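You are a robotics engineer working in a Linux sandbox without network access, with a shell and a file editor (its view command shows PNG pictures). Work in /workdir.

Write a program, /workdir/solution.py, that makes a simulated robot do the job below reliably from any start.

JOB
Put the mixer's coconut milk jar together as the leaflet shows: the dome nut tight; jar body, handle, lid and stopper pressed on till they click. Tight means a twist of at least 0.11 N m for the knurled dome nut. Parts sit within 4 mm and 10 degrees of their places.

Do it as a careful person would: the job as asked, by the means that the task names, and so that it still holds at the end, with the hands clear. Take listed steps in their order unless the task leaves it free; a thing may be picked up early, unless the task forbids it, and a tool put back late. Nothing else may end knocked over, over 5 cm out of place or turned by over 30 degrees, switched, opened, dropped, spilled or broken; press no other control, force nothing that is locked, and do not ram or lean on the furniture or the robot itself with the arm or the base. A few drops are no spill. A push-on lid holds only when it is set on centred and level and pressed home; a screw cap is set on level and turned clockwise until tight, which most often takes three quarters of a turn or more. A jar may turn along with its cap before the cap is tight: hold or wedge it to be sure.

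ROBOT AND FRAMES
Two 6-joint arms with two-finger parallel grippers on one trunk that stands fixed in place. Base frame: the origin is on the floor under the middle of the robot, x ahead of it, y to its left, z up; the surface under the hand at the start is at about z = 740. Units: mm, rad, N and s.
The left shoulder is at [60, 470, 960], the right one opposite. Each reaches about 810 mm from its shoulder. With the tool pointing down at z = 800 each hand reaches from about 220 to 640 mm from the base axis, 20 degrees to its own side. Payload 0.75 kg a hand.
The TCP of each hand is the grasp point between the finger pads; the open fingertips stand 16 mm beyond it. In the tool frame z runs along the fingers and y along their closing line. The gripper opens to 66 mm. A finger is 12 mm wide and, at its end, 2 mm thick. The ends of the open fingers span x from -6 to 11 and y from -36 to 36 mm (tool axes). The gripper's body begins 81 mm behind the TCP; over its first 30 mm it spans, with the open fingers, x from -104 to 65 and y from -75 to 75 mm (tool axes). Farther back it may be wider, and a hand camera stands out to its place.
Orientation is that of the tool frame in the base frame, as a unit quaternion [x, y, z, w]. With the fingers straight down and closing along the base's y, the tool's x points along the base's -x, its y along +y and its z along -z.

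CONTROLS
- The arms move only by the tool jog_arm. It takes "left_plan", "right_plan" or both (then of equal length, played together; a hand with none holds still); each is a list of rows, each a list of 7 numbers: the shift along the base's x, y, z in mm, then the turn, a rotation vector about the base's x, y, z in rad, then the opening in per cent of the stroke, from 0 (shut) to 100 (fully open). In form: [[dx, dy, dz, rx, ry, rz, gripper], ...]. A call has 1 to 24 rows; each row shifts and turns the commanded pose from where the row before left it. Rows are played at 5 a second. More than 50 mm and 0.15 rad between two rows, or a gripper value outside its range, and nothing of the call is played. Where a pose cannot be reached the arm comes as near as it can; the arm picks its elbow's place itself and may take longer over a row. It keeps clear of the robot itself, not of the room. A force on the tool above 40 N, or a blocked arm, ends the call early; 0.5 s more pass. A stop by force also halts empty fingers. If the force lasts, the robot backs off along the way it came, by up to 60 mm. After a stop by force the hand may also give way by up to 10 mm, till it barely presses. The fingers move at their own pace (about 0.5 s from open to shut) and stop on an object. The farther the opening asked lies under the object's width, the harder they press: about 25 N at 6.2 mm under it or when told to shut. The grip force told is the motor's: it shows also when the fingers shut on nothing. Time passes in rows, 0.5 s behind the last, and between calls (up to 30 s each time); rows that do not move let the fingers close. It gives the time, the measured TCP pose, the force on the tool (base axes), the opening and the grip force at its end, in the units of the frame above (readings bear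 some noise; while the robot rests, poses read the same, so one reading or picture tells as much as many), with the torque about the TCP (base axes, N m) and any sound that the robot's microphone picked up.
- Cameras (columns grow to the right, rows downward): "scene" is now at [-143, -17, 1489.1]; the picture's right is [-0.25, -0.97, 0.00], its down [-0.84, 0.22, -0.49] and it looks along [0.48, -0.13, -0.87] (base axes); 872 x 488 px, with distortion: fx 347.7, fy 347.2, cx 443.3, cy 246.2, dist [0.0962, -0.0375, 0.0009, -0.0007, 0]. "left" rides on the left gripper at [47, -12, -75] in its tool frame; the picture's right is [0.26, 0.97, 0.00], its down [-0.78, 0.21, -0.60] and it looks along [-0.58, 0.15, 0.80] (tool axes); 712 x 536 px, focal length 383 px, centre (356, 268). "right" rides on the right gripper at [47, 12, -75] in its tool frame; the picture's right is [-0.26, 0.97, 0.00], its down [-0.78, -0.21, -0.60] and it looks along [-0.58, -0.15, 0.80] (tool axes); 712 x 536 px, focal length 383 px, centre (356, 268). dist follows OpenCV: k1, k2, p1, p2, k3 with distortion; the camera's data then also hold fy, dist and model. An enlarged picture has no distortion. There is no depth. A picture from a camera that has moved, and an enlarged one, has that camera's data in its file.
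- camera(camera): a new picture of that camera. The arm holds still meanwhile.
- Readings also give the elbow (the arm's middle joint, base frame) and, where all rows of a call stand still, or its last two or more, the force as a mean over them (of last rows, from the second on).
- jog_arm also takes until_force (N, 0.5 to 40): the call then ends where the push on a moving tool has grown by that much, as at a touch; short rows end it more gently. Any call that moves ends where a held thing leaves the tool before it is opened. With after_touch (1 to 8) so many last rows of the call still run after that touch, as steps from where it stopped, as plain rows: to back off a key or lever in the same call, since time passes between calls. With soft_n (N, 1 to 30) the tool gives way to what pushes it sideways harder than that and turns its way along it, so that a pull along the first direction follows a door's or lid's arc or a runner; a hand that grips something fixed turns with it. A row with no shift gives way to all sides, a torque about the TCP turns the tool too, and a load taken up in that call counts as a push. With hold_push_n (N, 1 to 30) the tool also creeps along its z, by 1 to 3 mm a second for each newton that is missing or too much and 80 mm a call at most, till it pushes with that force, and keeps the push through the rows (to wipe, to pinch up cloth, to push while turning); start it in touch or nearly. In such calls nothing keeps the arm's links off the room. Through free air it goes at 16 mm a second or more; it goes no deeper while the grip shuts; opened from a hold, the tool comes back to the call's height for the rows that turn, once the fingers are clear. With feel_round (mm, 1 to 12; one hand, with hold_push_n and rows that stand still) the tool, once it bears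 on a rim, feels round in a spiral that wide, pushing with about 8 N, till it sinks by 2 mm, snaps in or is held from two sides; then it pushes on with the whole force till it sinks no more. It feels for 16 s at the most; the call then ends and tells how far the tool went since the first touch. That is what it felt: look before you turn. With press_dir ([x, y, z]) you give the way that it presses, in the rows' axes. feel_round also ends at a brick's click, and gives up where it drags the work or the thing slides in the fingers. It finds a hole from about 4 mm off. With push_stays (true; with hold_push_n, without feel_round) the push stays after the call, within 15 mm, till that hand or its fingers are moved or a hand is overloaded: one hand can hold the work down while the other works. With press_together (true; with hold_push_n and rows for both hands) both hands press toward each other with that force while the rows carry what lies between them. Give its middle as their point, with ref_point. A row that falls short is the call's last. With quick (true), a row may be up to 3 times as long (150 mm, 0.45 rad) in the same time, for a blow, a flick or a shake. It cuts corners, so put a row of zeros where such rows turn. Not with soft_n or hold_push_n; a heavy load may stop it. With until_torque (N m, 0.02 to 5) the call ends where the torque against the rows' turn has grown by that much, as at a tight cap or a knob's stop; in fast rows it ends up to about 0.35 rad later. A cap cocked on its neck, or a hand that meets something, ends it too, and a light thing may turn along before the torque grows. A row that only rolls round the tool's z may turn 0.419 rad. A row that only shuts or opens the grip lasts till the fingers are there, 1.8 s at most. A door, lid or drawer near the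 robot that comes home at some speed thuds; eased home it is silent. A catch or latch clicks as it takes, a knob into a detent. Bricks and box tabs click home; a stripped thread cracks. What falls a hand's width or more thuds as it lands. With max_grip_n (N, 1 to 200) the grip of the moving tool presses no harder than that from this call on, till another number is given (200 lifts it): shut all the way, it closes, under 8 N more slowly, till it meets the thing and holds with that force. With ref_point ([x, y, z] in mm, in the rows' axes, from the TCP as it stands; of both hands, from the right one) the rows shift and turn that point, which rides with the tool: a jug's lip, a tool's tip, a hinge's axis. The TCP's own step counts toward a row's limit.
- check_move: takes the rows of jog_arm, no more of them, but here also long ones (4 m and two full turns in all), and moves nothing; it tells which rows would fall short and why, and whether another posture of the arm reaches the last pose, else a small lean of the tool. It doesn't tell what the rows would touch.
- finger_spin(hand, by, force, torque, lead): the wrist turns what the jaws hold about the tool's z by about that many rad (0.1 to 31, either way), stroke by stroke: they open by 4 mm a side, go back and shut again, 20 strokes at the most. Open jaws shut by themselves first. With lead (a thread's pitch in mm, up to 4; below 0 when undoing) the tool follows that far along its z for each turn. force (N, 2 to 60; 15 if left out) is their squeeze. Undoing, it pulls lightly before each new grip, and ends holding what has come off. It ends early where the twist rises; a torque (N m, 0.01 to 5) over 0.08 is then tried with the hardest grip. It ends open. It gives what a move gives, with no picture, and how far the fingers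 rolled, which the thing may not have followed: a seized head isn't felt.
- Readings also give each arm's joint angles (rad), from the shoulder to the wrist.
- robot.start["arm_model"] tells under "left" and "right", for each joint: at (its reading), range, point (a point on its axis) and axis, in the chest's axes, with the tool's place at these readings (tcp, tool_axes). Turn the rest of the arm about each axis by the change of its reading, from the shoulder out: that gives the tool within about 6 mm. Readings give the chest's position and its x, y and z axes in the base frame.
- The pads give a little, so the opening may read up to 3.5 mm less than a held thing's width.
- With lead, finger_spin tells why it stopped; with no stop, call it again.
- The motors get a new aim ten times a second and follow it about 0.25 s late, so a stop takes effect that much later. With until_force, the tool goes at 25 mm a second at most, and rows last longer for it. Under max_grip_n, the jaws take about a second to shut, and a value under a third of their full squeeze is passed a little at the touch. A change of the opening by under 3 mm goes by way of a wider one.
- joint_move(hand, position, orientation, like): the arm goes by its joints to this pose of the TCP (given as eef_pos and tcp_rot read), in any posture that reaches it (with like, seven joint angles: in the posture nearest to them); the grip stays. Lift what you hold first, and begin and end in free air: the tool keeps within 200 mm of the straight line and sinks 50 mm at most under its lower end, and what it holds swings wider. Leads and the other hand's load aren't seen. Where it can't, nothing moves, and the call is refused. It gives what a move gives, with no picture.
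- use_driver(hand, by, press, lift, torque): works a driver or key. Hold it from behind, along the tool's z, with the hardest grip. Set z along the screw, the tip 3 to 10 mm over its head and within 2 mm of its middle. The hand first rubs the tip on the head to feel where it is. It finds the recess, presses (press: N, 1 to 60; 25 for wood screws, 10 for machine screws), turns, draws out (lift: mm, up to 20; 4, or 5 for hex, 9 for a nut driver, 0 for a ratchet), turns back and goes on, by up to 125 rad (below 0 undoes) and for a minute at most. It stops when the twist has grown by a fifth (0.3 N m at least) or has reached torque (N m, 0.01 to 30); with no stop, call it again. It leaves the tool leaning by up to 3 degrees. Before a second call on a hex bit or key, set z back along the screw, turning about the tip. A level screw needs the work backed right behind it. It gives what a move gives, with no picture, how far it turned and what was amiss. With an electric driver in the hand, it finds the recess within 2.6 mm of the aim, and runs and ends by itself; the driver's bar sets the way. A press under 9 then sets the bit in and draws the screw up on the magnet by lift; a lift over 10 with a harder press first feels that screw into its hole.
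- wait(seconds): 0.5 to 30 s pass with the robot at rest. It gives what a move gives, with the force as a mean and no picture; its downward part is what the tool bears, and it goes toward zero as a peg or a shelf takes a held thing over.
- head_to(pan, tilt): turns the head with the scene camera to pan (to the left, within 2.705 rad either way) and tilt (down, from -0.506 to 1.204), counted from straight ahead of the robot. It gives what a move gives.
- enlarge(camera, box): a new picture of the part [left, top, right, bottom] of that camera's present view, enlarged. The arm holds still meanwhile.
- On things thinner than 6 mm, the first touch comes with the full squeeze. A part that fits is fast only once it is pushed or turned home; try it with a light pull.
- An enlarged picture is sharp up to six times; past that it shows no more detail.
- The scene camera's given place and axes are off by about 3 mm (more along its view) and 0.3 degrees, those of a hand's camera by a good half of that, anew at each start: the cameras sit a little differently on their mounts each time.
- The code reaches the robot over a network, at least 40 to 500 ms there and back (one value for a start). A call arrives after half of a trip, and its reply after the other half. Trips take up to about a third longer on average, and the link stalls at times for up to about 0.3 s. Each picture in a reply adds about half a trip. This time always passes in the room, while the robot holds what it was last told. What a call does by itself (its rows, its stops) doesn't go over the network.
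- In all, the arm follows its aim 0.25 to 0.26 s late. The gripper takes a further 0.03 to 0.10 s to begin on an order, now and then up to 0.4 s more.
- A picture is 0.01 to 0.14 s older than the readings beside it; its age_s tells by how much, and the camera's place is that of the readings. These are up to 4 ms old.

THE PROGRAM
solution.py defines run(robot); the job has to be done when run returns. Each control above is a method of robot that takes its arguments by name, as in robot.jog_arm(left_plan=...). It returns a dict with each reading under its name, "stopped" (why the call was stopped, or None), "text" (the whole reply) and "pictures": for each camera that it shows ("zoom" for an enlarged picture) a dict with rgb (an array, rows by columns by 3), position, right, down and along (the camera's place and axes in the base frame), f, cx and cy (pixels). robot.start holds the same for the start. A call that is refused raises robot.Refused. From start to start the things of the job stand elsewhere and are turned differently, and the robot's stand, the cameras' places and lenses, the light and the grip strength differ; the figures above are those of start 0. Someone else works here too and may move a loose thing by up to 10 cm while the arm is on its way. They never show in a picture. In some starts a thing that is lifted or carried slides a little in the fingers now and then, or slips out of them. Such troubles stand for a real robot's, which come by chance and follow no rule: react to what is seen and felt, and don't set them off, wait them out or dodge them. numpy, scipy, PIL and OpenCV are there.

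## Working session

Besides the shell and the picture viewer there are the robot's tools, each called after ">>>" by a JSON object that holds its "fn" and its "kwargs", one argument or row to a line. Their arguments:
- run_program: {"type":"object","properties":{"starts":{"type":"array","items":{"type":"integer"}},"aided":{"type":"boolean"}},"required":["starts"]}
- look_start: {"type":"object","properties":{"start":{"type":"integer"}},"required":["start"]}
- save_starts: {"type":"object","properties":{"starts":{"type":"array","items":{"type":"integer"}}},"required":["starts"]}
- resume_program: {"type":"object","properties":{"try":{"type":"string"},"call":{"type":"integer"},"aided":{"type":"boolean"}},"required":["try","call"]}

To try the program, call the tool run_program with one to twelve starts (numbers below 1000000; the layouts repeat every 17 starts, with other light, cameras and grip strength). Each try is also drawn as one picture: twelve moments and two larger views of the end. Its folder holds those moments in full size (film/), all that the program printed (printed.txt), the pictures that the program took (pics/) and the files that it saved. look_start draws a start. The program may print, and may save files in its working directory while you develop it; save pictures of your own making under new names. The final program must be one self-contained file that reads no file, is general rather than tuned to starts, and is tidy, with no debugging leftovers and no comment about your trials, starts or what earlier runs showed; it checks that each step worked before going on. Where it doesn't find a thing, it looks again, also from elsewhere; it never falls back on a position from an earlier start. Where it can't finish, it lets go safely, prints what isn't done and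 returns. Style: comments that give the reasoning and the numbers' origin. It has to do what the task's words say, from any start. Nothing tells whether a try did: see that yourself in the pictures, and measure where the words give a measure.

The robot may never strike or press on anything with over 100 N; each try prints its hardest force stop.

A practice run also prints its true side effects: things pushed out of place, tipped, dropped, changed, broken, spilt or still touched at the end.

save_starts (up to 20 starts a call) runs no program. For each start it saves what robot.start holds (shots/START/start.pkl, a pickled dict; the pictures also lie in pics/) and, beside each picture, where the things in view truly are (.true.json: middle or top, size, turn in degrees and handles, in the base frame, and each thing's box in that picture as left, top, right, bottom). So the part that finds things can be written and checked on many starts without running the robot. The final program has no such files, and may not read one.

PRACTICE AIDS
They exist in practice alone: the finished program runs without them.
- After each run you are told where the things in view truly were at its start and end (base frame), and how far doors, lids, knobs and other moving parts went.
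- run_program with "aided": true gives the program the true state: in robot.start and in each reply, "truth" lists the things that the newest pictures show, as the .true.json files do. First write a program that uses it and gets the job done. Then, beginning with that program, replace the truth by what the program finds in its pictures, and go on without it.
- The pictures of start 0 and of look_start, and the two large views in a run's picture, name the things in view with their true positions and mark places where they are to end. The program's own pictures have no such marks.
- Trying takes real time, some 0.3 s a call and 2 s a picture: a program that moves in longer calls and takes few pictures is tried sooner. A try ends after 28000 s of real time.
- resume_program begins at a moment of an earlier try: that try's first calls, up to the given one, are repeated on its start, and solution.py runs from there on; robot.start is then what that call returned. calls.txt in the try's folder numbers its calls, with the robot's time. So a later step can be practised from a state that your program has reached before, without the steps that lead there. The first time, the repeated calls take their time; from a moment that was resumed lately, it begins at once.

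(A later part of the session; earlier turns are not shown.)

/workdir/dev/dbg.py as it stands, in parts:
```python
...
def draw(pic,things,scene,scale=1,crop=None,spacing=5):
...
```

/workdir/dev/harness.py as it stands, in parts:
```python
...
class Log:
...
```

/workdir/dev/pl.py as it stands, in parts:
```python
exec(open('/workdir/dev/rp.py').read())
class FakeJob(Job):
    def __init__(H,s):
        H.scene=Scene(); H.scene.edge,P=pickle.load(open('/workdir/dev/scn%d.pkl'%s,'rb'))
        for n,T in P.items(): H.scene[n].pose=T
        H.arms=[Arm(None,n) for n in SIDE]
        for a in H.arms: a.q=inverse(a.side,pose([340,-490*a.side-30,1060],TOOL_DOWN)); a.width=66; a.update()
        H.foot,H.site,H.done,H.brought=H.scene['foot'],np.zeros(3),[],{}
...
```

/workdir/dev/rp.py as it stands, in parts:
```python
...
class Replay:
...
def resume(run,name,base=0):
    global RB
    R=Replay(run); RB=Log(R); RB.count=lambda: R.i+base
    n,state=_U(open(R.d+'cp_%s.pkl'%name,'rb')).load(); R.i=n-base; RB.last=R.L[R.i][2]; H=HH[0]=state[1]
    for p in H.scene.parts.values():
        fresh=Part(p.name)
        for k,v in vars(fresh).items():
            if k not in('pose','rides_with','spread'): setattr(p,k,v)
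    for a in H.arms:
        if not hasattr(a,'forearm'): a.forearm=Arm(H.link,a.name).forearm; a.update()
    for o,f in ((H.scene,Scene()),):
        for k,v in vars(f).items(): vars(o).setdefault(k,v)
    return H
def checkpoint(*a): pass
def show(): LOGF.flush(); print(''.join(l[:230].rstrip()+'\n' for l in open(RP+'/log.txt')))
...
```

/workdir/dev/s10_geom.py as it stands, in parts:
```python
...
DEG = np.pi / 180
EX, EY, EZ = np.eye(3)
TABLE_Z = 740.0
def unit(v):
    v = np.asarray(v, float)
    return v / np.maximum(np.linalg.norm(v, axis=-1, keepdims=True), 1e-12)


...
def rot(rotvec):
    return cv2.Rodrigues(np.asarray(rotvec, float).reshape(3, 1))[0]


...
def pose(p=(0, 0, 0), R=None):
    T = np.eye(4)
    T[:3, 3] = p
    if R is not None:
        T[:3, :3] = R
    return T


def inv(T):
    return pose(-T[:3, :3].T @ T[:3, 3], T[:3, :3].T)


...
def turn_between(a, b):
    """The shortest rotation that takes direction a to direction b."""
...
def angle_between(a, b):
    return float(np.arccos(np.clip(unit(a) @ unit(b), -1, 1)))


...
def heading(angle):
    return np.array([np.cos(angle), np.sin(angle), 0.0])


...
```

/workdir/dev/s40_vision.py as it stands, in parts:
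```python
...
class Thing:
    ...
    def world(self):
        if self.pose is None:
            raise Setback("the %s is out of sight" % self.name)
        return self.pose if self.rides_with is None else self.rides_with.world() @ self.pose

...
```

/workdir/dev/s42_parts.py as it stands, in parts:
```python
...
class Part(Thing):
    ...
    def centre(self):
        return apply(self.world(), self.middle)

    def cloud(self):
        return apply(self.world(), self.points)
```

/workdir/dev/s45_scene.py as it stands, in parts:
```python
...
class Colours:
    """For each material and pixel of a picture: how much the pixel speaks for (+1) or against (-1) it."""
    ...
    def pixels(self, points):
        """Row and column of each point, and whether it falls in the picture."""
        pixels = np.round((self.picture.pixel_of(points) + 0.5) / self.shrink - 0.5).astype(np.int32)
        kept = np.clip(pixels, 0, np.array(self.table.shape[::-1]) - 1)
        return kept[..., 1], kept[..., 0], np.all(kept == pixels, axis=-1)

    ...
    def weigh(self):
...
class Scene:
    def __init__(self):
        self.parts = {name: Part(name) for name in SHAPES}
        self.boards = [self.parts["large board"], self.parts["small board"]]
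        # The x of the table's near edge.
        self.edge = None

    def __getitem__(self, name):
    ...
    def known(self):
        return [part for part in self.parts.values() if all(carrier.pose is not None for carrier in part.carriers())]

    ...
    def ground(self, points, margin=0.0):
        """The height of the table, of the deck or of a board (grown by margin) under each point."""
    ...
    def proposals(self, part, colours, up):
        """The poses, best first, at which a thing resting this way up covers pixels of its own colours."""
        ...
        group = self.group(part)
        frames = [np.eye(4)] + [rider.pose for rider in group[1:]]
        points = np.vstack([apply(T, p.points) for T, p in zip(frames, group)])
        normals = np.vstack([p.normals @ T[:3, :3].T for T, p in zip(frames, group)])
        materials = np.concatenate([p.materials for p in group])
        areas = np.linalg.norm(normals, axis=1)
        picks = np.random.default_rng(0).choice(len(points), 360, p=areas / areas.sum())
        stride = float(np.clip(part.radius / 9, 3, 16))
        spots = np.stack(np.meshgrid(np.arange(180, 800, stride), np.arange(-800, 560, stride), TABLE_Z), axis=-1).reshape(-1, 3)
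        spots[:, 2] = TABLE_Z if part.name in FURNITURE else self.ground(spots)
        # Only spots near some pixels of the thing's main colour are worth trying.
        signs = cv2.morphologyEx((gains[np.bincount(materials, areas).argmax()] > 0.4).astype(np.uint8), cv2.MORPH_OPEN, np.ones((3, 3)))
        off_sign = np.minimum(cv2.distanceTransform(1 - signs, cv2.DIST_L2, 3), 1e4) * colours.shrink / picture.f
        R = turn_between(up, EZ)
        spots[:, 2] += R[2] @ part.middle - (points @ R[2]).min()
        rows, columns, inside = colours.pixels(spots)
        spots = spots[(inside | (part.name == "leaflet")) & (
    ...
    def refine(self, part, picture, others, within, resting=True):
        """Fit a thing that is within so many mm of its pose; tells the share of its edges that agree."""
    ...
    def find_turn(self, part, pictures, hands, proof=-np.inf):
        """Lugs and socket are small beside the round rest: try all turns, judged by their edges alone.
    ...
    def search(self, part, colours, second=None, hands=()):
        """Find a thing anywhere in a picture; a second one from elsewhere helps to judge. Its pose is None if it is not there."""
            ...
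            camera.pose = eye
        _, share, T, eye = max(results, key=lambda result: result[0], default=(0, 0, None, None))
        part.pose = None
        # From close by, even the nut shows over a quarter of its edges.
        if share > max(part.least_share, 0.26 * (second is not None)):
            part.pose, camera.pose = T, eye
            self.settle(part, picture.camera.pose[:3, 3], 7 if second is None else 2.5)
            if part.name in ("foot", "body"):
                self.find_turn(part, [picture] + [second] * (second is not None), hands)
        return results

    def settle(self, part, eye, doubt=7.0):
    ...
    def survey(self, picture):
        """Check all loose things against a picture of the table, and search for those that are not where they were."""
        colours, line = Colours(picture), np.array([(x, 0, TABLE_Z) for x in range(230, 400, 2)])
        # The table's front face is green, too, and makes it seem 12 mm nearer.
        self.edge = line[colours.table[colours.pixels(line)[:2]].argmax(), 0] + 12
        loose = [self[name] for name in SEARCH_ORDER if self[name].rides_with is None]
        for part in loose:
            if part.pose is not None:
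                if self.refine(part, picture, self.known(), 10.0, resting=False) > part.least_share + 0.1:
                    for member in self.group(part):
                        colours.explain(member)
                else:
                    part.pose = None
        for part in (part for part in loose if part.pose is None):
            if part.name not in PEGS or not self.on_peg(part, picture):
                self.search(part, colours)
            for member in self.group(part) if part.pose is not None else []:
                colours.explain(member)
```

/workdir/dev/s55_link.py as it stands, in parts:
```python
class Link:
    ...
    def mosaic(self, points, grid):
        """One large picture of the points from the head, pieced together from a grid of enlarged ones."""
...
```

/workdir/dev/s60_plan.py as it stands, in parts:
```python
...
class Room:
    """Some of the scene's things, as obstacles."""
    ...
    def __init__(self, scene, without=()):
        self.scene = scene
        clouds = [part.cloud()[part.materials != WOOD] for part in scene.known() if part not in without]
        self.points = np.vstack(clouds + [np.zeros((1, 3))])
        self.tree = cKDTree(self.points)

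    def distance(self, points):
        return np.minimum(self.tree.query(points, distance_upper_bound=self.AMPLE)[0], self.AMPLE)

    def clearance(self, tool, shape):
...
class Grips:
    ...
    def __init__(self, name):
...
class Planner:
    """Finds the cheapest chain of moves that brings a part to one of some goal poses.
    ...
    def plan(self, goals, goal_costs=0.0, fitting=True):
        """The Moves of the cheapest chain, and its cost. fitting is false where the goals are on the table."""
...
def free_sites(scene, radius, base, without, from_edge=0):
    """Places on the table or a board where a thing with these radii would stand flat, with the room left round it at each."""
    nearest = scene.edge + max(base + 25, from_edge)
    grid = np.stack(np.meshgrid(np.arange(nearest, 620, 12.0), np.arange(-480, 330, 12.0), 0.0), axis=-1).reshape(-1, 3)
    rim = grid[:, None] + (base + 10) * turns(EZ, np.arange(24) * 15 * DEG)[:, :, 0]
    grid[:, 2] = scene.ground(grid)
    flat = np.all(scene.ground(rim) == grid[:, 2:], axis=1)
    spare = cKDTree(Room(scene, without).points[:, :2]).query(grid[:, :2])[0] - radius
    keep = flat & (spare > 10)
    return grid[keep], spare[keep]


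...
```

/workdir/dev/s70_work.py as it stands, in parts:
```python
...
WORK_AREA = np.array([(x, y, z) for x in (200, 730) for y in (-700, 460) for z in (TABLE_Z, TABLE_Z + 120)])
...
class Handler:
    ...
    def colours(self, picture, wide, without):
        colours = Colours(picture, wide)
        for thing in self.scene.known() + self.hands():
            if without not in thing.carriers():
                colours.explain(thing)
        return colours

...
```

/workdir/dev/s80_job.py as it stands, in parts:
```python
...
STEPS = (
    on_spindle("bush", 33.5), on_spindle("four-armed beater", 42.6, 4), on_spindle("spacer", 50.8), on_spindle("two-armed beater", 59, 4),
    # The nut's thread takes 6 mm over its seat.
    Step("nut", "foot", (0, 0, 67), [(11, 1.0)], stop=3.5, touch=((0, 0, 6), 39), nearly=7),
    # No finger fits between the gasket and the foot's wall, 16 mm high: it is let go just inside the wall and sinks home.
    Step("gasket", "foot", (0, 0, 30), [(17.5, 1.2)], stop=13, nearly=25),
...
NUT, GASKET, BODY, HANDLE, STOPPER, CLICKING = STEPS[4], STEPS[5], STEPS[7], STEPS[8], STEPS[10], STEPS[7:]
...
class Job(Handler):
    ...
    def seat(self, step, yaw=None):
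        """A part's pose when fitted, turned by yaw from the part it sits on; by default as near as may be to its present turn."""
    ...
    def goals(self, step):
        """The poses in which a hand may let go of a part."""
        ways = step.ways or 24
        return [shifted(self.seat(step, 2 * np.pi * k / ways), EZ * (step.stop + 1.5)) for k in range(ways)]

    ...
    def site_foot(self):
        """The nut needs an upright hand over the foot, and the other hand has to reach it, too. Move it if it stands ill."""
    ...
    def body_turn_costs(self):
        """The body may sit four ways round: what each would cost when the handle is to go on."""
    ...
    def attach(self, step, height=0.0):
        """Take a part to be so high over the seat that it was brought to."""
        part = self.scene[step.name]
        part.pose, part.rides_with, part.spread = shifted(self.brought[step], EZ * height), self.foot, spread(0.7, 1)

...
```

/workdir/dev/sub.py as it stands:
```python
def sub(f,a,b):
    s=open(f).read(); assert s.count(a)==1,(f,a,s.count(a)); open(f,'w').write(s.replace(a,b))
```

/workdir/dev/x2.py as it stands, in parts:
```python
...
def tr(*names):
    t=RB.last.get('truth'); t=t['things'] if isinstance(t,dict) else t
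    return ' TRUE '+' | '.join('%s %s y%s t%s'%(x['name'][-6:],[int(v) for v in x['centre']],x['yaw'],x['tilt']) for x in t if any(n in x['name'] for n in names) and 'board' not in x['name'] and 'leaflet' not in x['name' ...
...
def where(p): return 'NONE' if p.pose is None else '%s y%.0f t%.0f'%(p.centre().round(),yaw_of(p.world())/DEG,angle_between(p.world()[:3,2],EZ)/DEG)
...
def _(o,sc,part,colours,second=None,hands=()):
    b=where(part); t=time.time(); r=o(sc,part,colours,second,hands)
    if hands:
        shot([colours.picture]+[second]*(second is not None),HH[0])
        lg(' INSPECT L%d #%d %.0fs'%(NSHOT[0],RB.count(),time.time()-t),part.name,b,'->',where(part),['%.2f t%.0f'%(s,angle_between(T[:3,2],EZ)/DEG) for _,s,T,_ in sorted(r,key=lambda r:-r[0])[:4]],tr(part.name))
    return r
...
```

View /tmp/m.png

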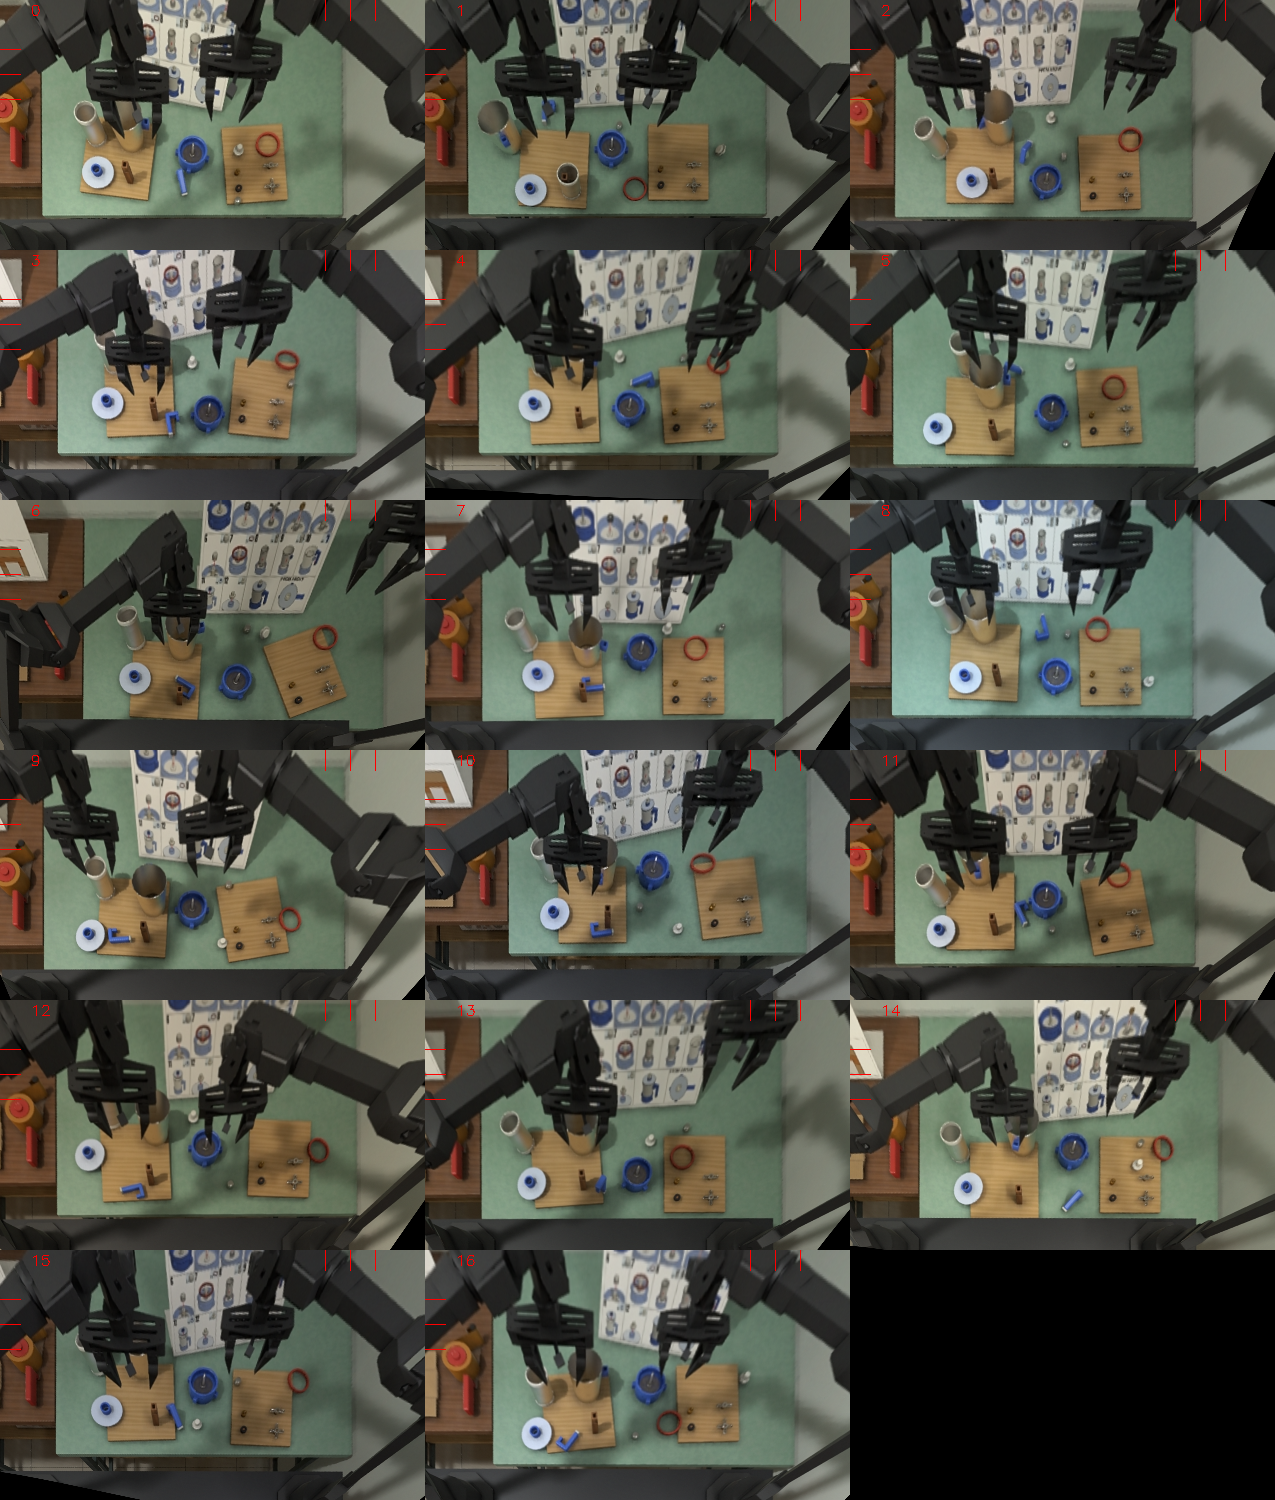

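```bash
cd /workdir; ls -l --time-style=full-iso runs/051_start53/log.txt runs/051_start53/cp_* runs/052_start52/log.txt runs/052_start52/cp_* runs/05[12]_*/film.png | awk '{print $7,$9}'; cd dev; cat > /tmp/e.py <<'E'
from sub import sub
S='s45_scene.py'
sub(S,'''        # The x of the table's near edge.
        self.edge = None
''','''        # The x of the table's near edge, and the y of its right and left ends. A wall may stand just beyond the right one.
        self.edge = self.ends = None
''')
sub(S,'''        self.edge = line[colours.table[colours.pixels(line)[:2]].argmax(), 0] + 12
''','''        self.edge = line[colours.table[colours.pixels(line)[:2]].argmax(), 0] + 12
        line = np.array([(480, y, TABLE_Z) for y in range(-900, 600, 4)])
        rows, columns, inside = colours.pixels(line)
        along = line[inside & (colours.table[rows, columns] > 0), 1]
        self.ends = along.min(initial=-400), along.max(initial=200)
''')
P='s60_plan.py'
sub(P,'''        return np.minimum(self.tree.query(points, distance_upper_bound=self.AMPLE)[0], self.AMPLE)
''','''        to_wall = np.minimum(points[:, 1] - self.scene.ends[0] + 12, self.AMPLE)
        return np.minimum(self.tree.query(points, distance_upper_bound=self.AMPLE)[0], to_wall)
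''')
sub(P,'''    nearest = scene.edge + max(base + 25, from_edge)
    grid = np.stack(np.meshgrid(np.arange(nearest, 620, 12.0), np.arange(-480, 330, 12.0), 0.0), axis=-1).reshape(-1, 3)
''','''    margin = max(base + 25, from_edge)
    xs, ys = np.arange(scene.edge + margin, 620, 12.0), np.arange(-480, min(scene.ends[1] - margin, 330), 12.0)
    grid = np.stack(np.meshgrid(xs, ys, 0.0), axis=-1).reshape(-1, 3)
''')
sub('pl.py',"        for n,T in P.items()","        H.scene.ends=(-672,440)\n        for n,T in P.items()")
sub('rp.py',"        for k,v in vars(f).items(): vars(o).setdefault(k,v)\n","        for k,v in vars(f).items(): vars(o).setdefault(k,v)\n    if H.scene.ends is None: H.scene.ends=(-672,440)\n")
E
PYTHONPATH=. python3 /tmp/e.py
cat > /tmp/t.py <<'E'
exec(open('/workdir/dev/rp.py').read())
class Stop(Exception): pass
for run in sorted(glob.glob('/workdir/runs/050_*'))+sorted(glob.glob('/workdir/runs/049_*')):
    run=os.path.basename(run); R=Replay(run); RB=Log(R); RB.count=lambda: R.i
    try:
        H=Job.__new__(Job); HH[0]=H; Job.__init__(H,RB)
        H.scene.search=lambda *a: None; H.scene.on_peg=lambda *a: False
        H.scene.survey(H.link.mosaic(WORK_AREA,(3,2))); print(run,int(run[9:])%17,H.scene.edge,H.scene.ends)
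    except Exception as e: print(run,repr(e))
E
OMP_NUM_THREADS=1 python3 /tmp/t.py 2>&1 | tail -30
```

```text
05:05:46.202721591 runs/051_start53/cp_gask.pkl
00:00:00.000000000 runs/051_start53/film.png
05:11:03.097051601 runs/051_start53/log.txt
05:43:21.457414220 runs/052_start52/cp_in_stop.pkl
05:41:01.754468063 runs/052_start52/cp_stop.pkl
00:00:00.000000000 runs/052_start52/film.png
05:45:02.897051601 runs/052_start52/log.txt
050_start51 0 242.0 (np.float64(-688.0), np.float64(512.0))
050_start52 1 242.0 (np.float64(-672.0), np.float64(520.0))
050_start53 2 242.0 (np.float64(-672.0), np.float64(520.0))
050_start54 3 292.0 (np.float64(-724.0), np.float64(468.0))
050_start55 4 290.0 (np.float64(-732.0), np.float64(472.0))
050_start56 5 242.0 (np.float64(-676.0), np.float64(520.0))
050_start63 12 244.0 (np.float64(-724.0), np.float64(472.0))
050_start64 13 242.0 (np.float64(-724.0), np.float64(476.0))
050_start65 14 242.0 (np.float64(-776.0), np.float64(420.0))
050_start66 15 290.0 (np.float64(-732.0), np.float64(460.0))
050_start67 16 248.0 (np.float64(-772.0), np.float64(424.0))
050_start78 10 288.0 (np.float64(-824.0), np.float64(364.0))
049_start47 13 242.0 (np.float64(-724.0), np.float64(468.0))
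049_start48 14 242.0 (np.float64(-768.0), np.float64(424.0))
049_start49 15 298.0 (np.float64(-724.0), np.float64(476.0))
049_start50 16 242.0 (np.float64(-780.0), np.float64(416.0))
049_start57 6 242.0 (np.float64(-816.0), np.float64(372.0))
049_start58 7 242.0 (np.float64(-724.0), np.float64(464.0))
049_start59 8 252.0 (np.float64(-676.0), np.float64(520.0))
049_start60 9 242.0 (np.float64(-680.0), np.float64(520.0))
049_start61 10 288.0 (np.float64(-828.0), np.float64(372.0))
049_start62 11 242.0 (np.float64(-680.0), np.float64(512.0))
```

```bash
cd /workdir/dev; ls scn*.pkl | tr '\n' ' '; cat > pn.py <<'E'
import sys; ARGS=sys.argv[1:]
__name__='x'; exec(open('/workdir/dev/pl.py').read())
def ready(s,upto):
    H=FakeJob(s); H.site_foot()
    for st in STEPS:
        if st.name==upto: return H,st
        p=H.scene[st.name]; yaw=None
        if st is BODY: yaw=2*np.pi/4*np.argmin(H.body_turn_costs())
        H.brought[st]=inv(H.foot.world())@H.seat(st,yaw); H.attach(st)
def scatter(H,p,rng,rmin,rmax,ups):
    room=Room(H.scene,[p])
    for _ in range(500):
        R=rot(EZ*rng.uniform(0,7))@turn_between(unit(ups[rng.integers(len(ups))]),EZ); r=rng.uniform(rmin,rmax)
        c=H.foot.pose[:3,3]+heading(rng.uniform(0,7))*r
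        p.pose=pose(c-R@p.middle,R); cl=p.cloud(); p.pose[2,3]+=(H.scene.ground(cl)-cl[:,2]).max()
        cl=p.cloud(); g=H.scene.ground(cl)
        if np.ptp(g)==0 and cl[:,0].min()>H.scene.edge and cKDTree(room.points[room.points[:,2]<cl[:,2].max()+3,:2]).query(cl[:,:2])[0].min()>3: return r
if ARGS:
  name=ARGS[0]; rng=np.random.default_rng(1)
  for s in map(int,ARGS[1:]):
    H,st=ready(s,name); p=H.scene[name]
    for k in range(5):
        r=scatter(H,p,rng,*{'handle':(80,170),'stopper':(75,140),'lid':(120,160),'nut':(65,110)}[name],{'handle':[EY,-EY],'stopper':p.ups[:3],'nut':p.ups,'lid':[EZ]}[name]); t=time.time()
        try: m,c=Planner(H.scene,H.arms,p).plan(H.goals(st)); res='%.0f %d'%(c,len(m))
        except Setback: res='FAIL'
        print(s,name,'r %.0f'%r,(p.centre()-H.foot.pose[:3,3]).round(),where(p),res,'%.0fs'%(time.time()-t),flush=True)
E
export OMP_NUM_THREADS=1; (RP=/tmp/rp1 timeout 560 python3 pn.py handle 17 19 22 24 27 30 > /tmp/pn1.txt 2>&1 &) ; RP=/tmp/rp2 timeout 560 python3 pn.py stopper 17 19 22 24 27 30 > /tmp/pn2.txt 2>&1; sleep 5; cat /tmp/pn1.txt /tmp/pn2.txt
```

```text
scn17.pkl scn18.pkl scn19.pkl scn20.pkl scn21.pkl scn22.pkl scn23.pkl scn24.pkl scn25.pkl scn26.pkl scn27.pkl scn28.pkl scn29.pkl scn30.pkl scn31.pkl scn32.pkl scn33.pkl 17 handle r 93 [87. 33. 11.] [486. -87. 751.] y-155 t90 FAIL 1s
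17 handle r 168 [152.  73.  11.] [551. -47. 751.] y112 t90 FAIL 1s
17 handle r 129 [-46. 120.  11.] [353.   0. 751.] y-69 t90 25 3 1s
17 handle r 126 [87. 92. 11.] [486. -28. 751.] y64 t90 32 3 1s
17 handle r 128 [-127.   -9.   11.] [ 272. -129.  751.] y8 t90 29 3 1s
19 handle r 138 [131. -43.  11.] [460. -79. 751.] y25 t90 17 2 1s
19 handle r 137 [112. -79.  11.] [ 441. -115.  751.] y-12 t90 17 2 1s
19 handle r 107 [100. -37.  11.] [429. -73. 751.] y161 t90 25 3 1s
19 handle r 115 [ 85. -78.  11.] [ 414. -114.  751.] y-135 t90 19 2 1s
19 handle r 129 [ 83. -98.  11.] [ 412. -134.  751.] y30 t90 17 2 1s
22 handle r 135 [131.  32.  11.] [458.  -4. 751.] y-148 t90 27 3 1s
22 handle r 140 [131. -51.  11.] [458. -87. 751.] y-41 t90 18 2 1s
22 handle r 135 [131.  32.  11.] [458.  -4. 751.] y-99 t90 27 3 1s
22 handle r 137 [ -53. -126.   11.] [ 274. -162.  751.] y-173 t90 25 3 1s
22 handle r 153 [ 109. -107.   11.] [ 436. -143.  751.] y13 t90 17 2 1s
24 handle r 86 [77. 39. 11.] [ 404. -117.  751.] y10 t90 FAIL 1s
24 handle r 133 [119.  59.  11.] [446. -97. 751.] y20 t90 23 2 1s
24 handle r 99 [56. 81. 11.] [383. -75. 751.] y21 t90 30 3 1s
24 handle r 113 [104.  45.  11.] [ 431. -111.  751.] y35 t90 27 3 1s
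24 handle r 105 [ 92. -52.  11.] [ 419. -208.  751.] y107 t90 24 3 1s
27 handle r 153 [136. -68.  11.] [ 507. -248.  751.] y-61 t90 26 3 1s
27 handle r 154 [128. -86.  11.] [ 499. -266.  751.] y21 t90 25 3 1s
27 handle r 112 [106.  36.  11.] [ 477. -144.  751.] y-83 t90 29 3 1s
27 handle r 158 [149.  54.  11.] [ 520. -126.  751.] y-69 t90 33 3 1s
27 handle r 123 [ 95. -77.  11.] [ 466. -257.  751.] y169 t90 25 3 1s
30 handle r 118 [117.  16.  11.] [ 491. -120.  751.] y-137 t90 27 3 1s
30 handle r 95 [94. 12. 11.] [ 468. -124.  751.] y-17 t90 FAIL 1s
30 handle r 163 [163.   2.  11.] [ 537. -134.  751.] y145 t90 33 4 1s
30 handle r 150 [149.  21.  11.] [ 523. -115.  751.] y8 t90 26 3 1s
30 handle r 108 [-90. -59.  11.] [ 284. -196.  751.] y66 t90 38 4 1s
17 stopper r 84 [79. 30. 19.] [478. -90. 759.] y-155 t52 FAIL 5s
17 stopper r 103 [ 90. -48.  19.] [ 489. -168.  759.] y125 t52 10 1 5s
17 stopper r 139 [125.  60.  16.] [524. -60. 756.] y-68 t121 36 3 8s
17 stopper r 110 [-40. 103.  16.] [359. -17. 756.] y111 t121 22 2 7s
17 stopper r 109 [75. 79. 16.] [474. -41. 756.] y64 t0 14 1 5s
19 stopper r 125 [ -51. -115.   19.] [ 278. -151.  759.] y-110 t52 18 2 7s
19 stopper r 117 [111. -36.  16.] [440. -72. 756.] y25 t0 9 1 5s
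19 stopper r 124 [ 63. 107.  28.] [392.  71. 768.] y-155 t0 9 1 6s
19 stopper r 87 [74. 47. 19.] [403.  11. 759.] y-38 t52 19 1 6s
19 stopper r 127 [114.  57.  19.] [443.  21. 759.] y-104 t52 10 1 5s
22 stopper r 133 [ -12. -132.   19.] [ 315. -168.  759.] y9 t52 11 1 6s
22 stopper r 129 [ 52. 118.  28.] [379.  82. 768.] y-27 t0 9 1 6s
22 stopper r 96 [ 12. -95.  16.] [ 339. -131.  756.] y150 t0 11 1 7s
22 stopper r 82 [-23. -79.  16.] [ 304. -115.  756.] y-11 t121 FAIL 6s
22 stopper r 116 [ 95. -67.  19.] [ 422. -103.  759.] y-12 t52 18 2 10s
24 stopper r 88 [68. 56. 19.] [ 395. -100.  759.] y137 t52 13 1 6s
24 stopper r 92 [80. 45. 16.] [ 407. -111.  756.] y-82 t121 FAIL 6s
24 stopper r 120 [75. 94. 19.] [402. -62. 759.] y103 t52 12 1 5s
24 stopper r 93 [-55.  76.  16.] [272. -80. 756.] y44 t0 FAIL 7s
24 stopper r 112 [98. 56. 16.] [ 425. -100.  756.] y126 t0 9 1 6s
27 stopper r 124 [ -63. -107.   16.] [ 308. -287.  756.] y-49 t0 8 1 6s
27 stopper r 85 [75. 38. 19.] [ 446. -142.  759.] y-52 t52 FAIL 6s
27 stopper r 94 [ 88. -33.  16.] [ 459. -213.  756.] y-19 t121 24 2 7s
27 stopper r 101 [96. 30. 16.] [ 467. -150.  756.] y-56 t121 23 1 7s
27 stopper r 107 [93. 53. 16.] [ 464. -127.  756.] y-158 t0 10 1 5s
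30 stopper r 92 [ 87. -31.  19.] [ 461. -167.  759.] y41 t52 14 1 5s
30 stopper r 116 [-96.  66.  16.] [278. -71. 756.] y-117 t0 FAIL 7s
30 stopper r 83 [ 1. 83. 19.] [375. -53. 759.] y149 t52 21 1 5s
30 stopper r 100 [ 74. -68.  16.] [ 448. -204.  756.] y45 t121 FAIL 5s
30 stopper r 110 [ 71. -84.  19.] [ 445. -220.  759.] y30 t52 12 1 5s
```

```bash
cd /workdir; for f in runs/04[5-9]_*/log.txt runs/050*/log.txt; do grep SURVEY $f | awk -v f=$f '{n++; s=$0; c=gsub(/NONE/,"NONE",s); if(c>0){ m=""; for(i=1;i<=NF;i++) if($i ~ /NONE/) m=m" "$(i-1); print f, "survey", n, m}}'; done; cat dev/s40_vision.py | sed -n 1,140p
```

```text
runs/046_start35/log.txt survey 1  sleeve
runs/046_start37/log.txt survey 1  leafle
runs/046_start38/log.txt survey 1  leafle
runs/048_start46/log.txt survey 4  body
runs/048_start46/log.txt survey 5  body
runs/048_start46/log.txt survey 6  body
runs/049_start61/log.txt survey 1  leafle
runs/049_start61/log.txt survey 2  leafle
runs/050_start52/log.txt survey 2  stoppe
runs/050_start52/log.txt survey 3  stoppe
runs/050_start52/log.txt survey 4  stoppe
runs/050_start52/log.txt survey 5  stoppe
runs/050_start52/log.txt survey 6  stoppe
runs/050_start54/log.txt survey 1  leafle
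runs/050_start54/log.txt survey 2  leafle
runs/050_start54/log.txt survey 3  leafle
runs/050_start55/log.txt survey 1  leafle
runs/050_start55/log.txt survey 2  leafle
runs/050_start78/log.txt survey 1  leafle
# ---------------------------------------------------------------------------
# Vision: the models' edges are projected into a picture, matched with the
# colour steps found there, and the poses are solved for by least squares.
# ---------------------------------------------------------------------------
# Pictures are held as (weighted log brightness, log red/green, log blue/green):
# a colour step then looks the same in any light, and shadows count for little.
BRIGHTNESS_WEIGHT = 0.4
# One row for each material: its colour less the table's, and how far that varies.
COLOURS, COLOUR_SPREADS = np.array([
    [[0, 0, 0], [0.45, 0.05, 0.05]], [[0, 0.385, -0.225], [0.45, 0.05, 0.06]],
    [[-0.4, -0.12, 0.68], [0.6, 0.14, 0.25]], [[-0.5, 1.0, -0.11], [0.6, 0.25, 0.2]],
    [[0.35, 0.16, 0.12], [0.3, 0.06, 0.1]], [[-0.95, 0.22, 0.11], [0.3, 0.1, 0.1]],
    [[-0.6, 0.5, -0.7], [0.5, 0.12, 0.22]], [[-0.65, 0.52, -0.27], [0.35, 0.1, 0.12]],
    [[-0.2, 0.24, 0.0], [0.5, 0.14, 0.16]], [[-1.0, 0.18, 0.12], [0.4, 0.1, 0.1]],
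]).swapaxes(0, 1) * [BRIGHTNESS_WEIGHT, 1, 1]


def colour_features(rgb):
    log = np.log(rgb.astype(np.float32) + 10)
    return np.dstack([BRIGHTNESS_WEIGHT * log.mean(axis=2), log[..., 0] - log[..., 1], log[..., 2] - log[..., 1]])


class Thing:
    """Something with a pose: in the base frame, or in the frame of the camera it rides with."""

    def __init__(self, name, solids, at=None, rides_with=None):
        self.name, self.solids, self.pose, self.rides_with = name, solids, at, rides_with

    def world(self):
        if self.pose is None:
            raise Setback("the %s is out of sight" % self.name)
        return self.pose if self.rides_with is None else self.rides_with.world() @ self.pose

    def carriers(self):
        """The thing itself, what it rides with, and so on."""
        return [self] + ([] if self.rides_with is None else self.rides_with.carriers())

    def ride_with(self, carrier):
        self.pose = self.world() if carrier is None else inv(carrier.world()) @ self.world()
        self.rides_with = carrier


class Picture:
    """A pinhole picture; camera is the Thing whose pose is the viewpoint."""

    def __init__(self, data, camera):
        self.camera, self.rgb = camera, data["rgb"]
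        self.f, self.centre = data["f"], np.array([data["cx"], data["cy"]]) - 0.5
        self.size = np.array(self.rgb.shape[1::-1])
        self.features = colour_features(self.rgb)
        self.blurred = {}

    def project(self, in_camera):
        return self.f * in_camera[..., :2] / np.maximum(in_camera[..., 2:], 1) + self.centre

    def pixel_of(self, points):
        return self.project(apply(inv(self.camera.pose), points))

    def point_at(self, pixel, z):
        """Where the ray through a pixel meets the level z."""
        ray = self.camera.pose[:3, :3] @ np.r_[(np.asarray(pixel) - self.centre) / self.f, 1]
        return self.camera.pose[:3, 3] + ray * (z - self.camera.pose[2, 3]) / ray[2]

    def sample(self, pixels, blur):
        if blur not in self.blurred:
            self.blurred[blur] = cv2.GaussianBlur(self.features, (0, 0), blur)
        grid = pixels.astype(np.float32)
        return cv2.remap(self.blurred[blur], grid[..., 0], grid[..., 1], cv2.INTER_LINEAR,
                         borderMode=cv2.BORDER_REPLICATE)


def camera_pose(data):
    U, _, Vt = np.linalg.svd(np.c_[data["right"], data["down"], data["along"]])
    return pose(data["position"], U @ Vt)


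class Edges:
    """The edge points of some things that one picture should show, given all that may hide them."""

    def __init__(self, picture, things, scene, spacing=7.0):
        self.picture, self.things = picture, things
        to_camera = inv(picture.camera.pose)
        solids = [(thing, solid, T) for thing in dict.fromkeys(list(things) + list(scene))
                  for T in [to_camera @ thing.world()] for solid in thing.solids if self._in_view(solid, T)]
        parts = [(np.zeros((0, 3)),) * 4 + (np.zeros(0, int),) * 2]
        for index, (thing, solid, T) in enumerate(solids):
            if thing in things:
                step = spacing * max(norm(apply(T, solid.centre)), 60) / picture.f
                points, tangents, outward = solid.edges(inv(T)[:3, 3], step)
                outward = np.full_like(points, np.nan) if outward is None else outward @ T[:3, :3].T
                parts.append((points, apply(T, points), tangents @ T[:3, :3].T, outward,
                              np.full(len(points), index), np.full(len(points), things.index(thing))))
        local, X, tangent, outward, index, owner = (np.concatenate(column) for column in zip(*parts))
        pixels = picture.project(X)
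        keep = (X[:, 2] > 20) & np.all((pixels > 4) & (pixels < picture.size - 5), axis=1)
        local, X, tangent, outward, index, owner = (a[keep] for a in (local, X, tangent, outward, index, owner))
        across = unit(np.cross(tangent, X))
        visible, materials = self._sides(solids, X, across, outward, index)
        self.local, self.owner, self.materials = local[visible], owner[visible], materials[visible]
        self.round = np.array([isinstance(solid, Lathe) and not solid.at.any() for _, solid, _ in solids], bool)[index[visible]]
        self.normal = unit(picture.project(X + 0.01 * across) - picture.project(X))[visible]
        # Steel mirrors its surroundings, and a crease has one material on both
        # sides: there any step will do. Elsewhere it must be the right step.
        self.crease = self.materials[:, 0] == self.materials[:, 1]
        vivid = np.isin(self.materials, (BLUE, RED, FINGER)).any(axis=1)
        self.any_step = self.crease | ((self.materials == STEEL).any(axis=1) & ~vivid)
        self.expected = unit(COLOURS[self.materials[:, 1]] - COLOURS[self.materials[:, 0]])
        self.weight = np.where(self.crease, 0.25, np.where(self.any_step, 0.6, 1.0))

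    def _in_view(self, solid, T):
        c = apply(T, solid.centre)
        low, high = -self.picture.centre / self.picture.f, (self.picture.size - self.picture.centre) / self.picture.f
        return (np.all(c[:2] - low * c[2] > -solid.radius * np.hypot(1, low))
                and np.all(high * c[2] - c[:2] > -solid.radius * np.hypot(1, high)))

    @staticmethod
    def _sides(solids, X, across, outward, index):
        """Cast a ray just either side of each point: is it in sight, and between which materials?"""
        count, distance = len(X), np.tile(np.linalg.norm(X, axis=1), 2)
        offset = np.vstack([-across, across])
        rays = unit(np.vstack([X, X]) + 0.35 * offset)
        own, convex = np.tile(index, 2), np.tile(~np.isnan(outward[:, 0]), 2)
        inside = convex & (np.sum(offset * np.nan_to_num(np.vstack([outward, outward])), axis=1) <= 0)
        nearest, met = np.where(inside, distance, np.inf), np.where(inside, own, -1)
        for k, (_, solid, T) in enumerate(solids):
            c = apply(T, solid.centre)
            near = np.flatnonzero((c @ c - (rays @ c) ** 2 < solid.radius ** 2) & ~(convex & (own == k)))
            if len(near):
                t = solid.hit(inv(T)[:3, 3], rays[near] @ T[:3, :3])
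                closer = t < nearest[near]
                nearest[near[closer]], met[near[closer]] = t[closer], k
        ahead = (distance - nearest).reshape(2, count)
        mine = (met == own).reshape(2, count)
        visible = (np.all((ahead < 1.5) | (mine & (ahead < 12)), axis=0) & np.any(ahead < 1.5, axis=0)
                   & np.any(mine & (ahead > -12), axis=0))
        material = np.array([solid.material for _, solid, _ in solids] + [GREEN])
        return visible, material[met].reshape(2, count).T

    def in_camera(self):
        X = np.zeros_like(self.local)
```

```bash
cd /workdir/dev; cat > /tmp/e.py <<'E'
from sub import sub
S='s45_scene.py'
sub(S,"np.arange(180, 800, stride), np.arange(-800, 560, stride)","np.arange(180, 900, stride), np.arange(-840, 560, stride)")
sub(S,'''                self.find_turn(part, [picture] + [second] * (second is not None), hands)
        return results
''','''                self.find_turn(part, [picture] + [second] * (second is not None), hands)
''')
sub('x2.py',",['%.2f t%.0f'%(s,angle_between(T[:3,2],EZ)/DEG) for _,s,T,_ in sorted(r,key=lambda r:-r[0])[:4]],tr(part.name))",",tr(part.name))")
E
PYTHONPATH=. python3 /tmp/e.py
cat > /tmp/t.py <<'E'
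exec(open('/workdir/dev/rp.py').read())
ims=[]
for run in ('050_start54','050_start55','050_start78','049_start61','046_start37','046_start38','050_start66','050_start51'):
    R=Replay(run); RB=Log(R); RB.count=lambda: R.i
    H=Job.__new__(Job); HH[0]=H; Job.__init__(H,RB)
    pic=H.link.mosaic(WORK_AREA,(3,2)); col=Colours(pic); p=H.scene['leaflet']
    col.weigh(); pr=H.scene.proposals(p,col,EZ); out=[]
    for m,T in pr[:3]:
        p.pose=T; s=H.scene.refine(p,pic,[],p.radius*0.25); out.append('%.2f %.2f %s'%(m,s,where(p)))
    p.pose=None; H.scene.search(p,col); print(run,where(p),out)
    im=draw(pic,H.scene.known(),H.scene.known()); ims.append(cv2.resize(im,(700,400)))
cv2.imwrite('/tmp/m.png',np.vstack([np.hstack(ims[i:i+2]) for i in range(0,len(ims),2)]))
E
rm -f /tmp/m.png; OMP_NUM_THREADS=1 python3 /tmp/t.py 2>&1 | tail -30
```

```text
050_start54 [826. -69. 873.] y-78 t0 ['0.12 0.60 [826. -69. 873.] y-78 t0', '0.07 0.13 [834. -36. 872.] y-121 t0', '0.05 0.15 [ 778. -123.  873.] y-42 t0']
050_start55 [ 862. -288.  872.] y-76 t0 ['0.13 0.17 [ 852. -145.  873.] y-85 t0', '0.07 0.15 [ 839. -201.  873.] y-47 t0', '0.07 0.11 [721. -78. 872.] y-144 t0']
050_start78 [ 815. -156.  873.] y-78 t0 ['0.11 0.64 [ 815. -156.  873.] y-78 t0', '0.07 0.12 [ 889. -160.  872.] y-101 t0', '0.06 0.13 [808. -92. 872.] y-149 t0']
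049_start61 [ 820. -154.  872.] y-77 t0 ['0.12 0.52 [ 820. -154.  872.] y-77 t0', '0.06 0.14 [ 858. -245.  873.] y-70 t0', '0.06 0.18 [807. -87. 872.] y-149 t0']
Traceback (most recent call last):
  File "/tmp/t.py", line 5, in <module>
    H=Job.__new__(Job); HH[0]=H; Job.__init__(H,RB)
                                 ~~~~~~~~~~~~^^^^^^
  File "<string>", line 2062, in __init__
  File "<string>", line 1708, in __init__
  File "<string>", line 1206, in __init__
  File "<string>", line 1083, in calibrate
  File "<string>", line 408, in __init__
KeyError: 'rgb'
```

View /tmp/m.png

```text
The path /tmp/m.png does not exist. Please provide a valid path.
```

```bash
cd /workdir/dev; sed -i "s/'046_start37','046_start38',/'049_start49','050_start65',/" /tmp/t.py; rm -f /tmp/m.png; OMP_NUM_THREADS=1 python3 /tmp/t.py 2>&1 | tail -4; grep -o '"name": "[^"]*leaflet[^}]*' /workdir/shots/4/pics/*scene*.true.json | head -3
```

```text
049_start49 [ 798. -188.  872.] y-79 t0 ['0.15 0.68 [ 798. -188.  872.] y-79 t0', '0.08 0.10 [ 831. -181.  872.] y-111 t0', '0.07 0.08 [698. -76. 873.] y-162 t0']
050_start65 [ 683. -239.  872.] y-84 t0 ['0.19 0.67 [ 683. -239.  872.] y-84 t0', '0.07 0.36 [ 693. -337.  872.] y-84 t0', '0.07 0.06 [ 611. -195.  873.] y-127 t0']
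050_start66 [ 788. -198.  873.] y-78 t0 ['0.16 0.68 [ 788. -198.  873.] y-78 t0', '0.09 0.10 [ 809. -190.  873.] y-113 t0', '0.08 0.09 [702. -84. 872.] y-162 t0']
050_start51 [752.  -8. 872.] y-101 t0 ['0.19 0.92 [752.  -8. 872.] y-101 t0', '0.11 0.10 [778. -42. 873.] y-65 t0', '0.08 0.11 [716.  46. 873.] y-139 t0']
```

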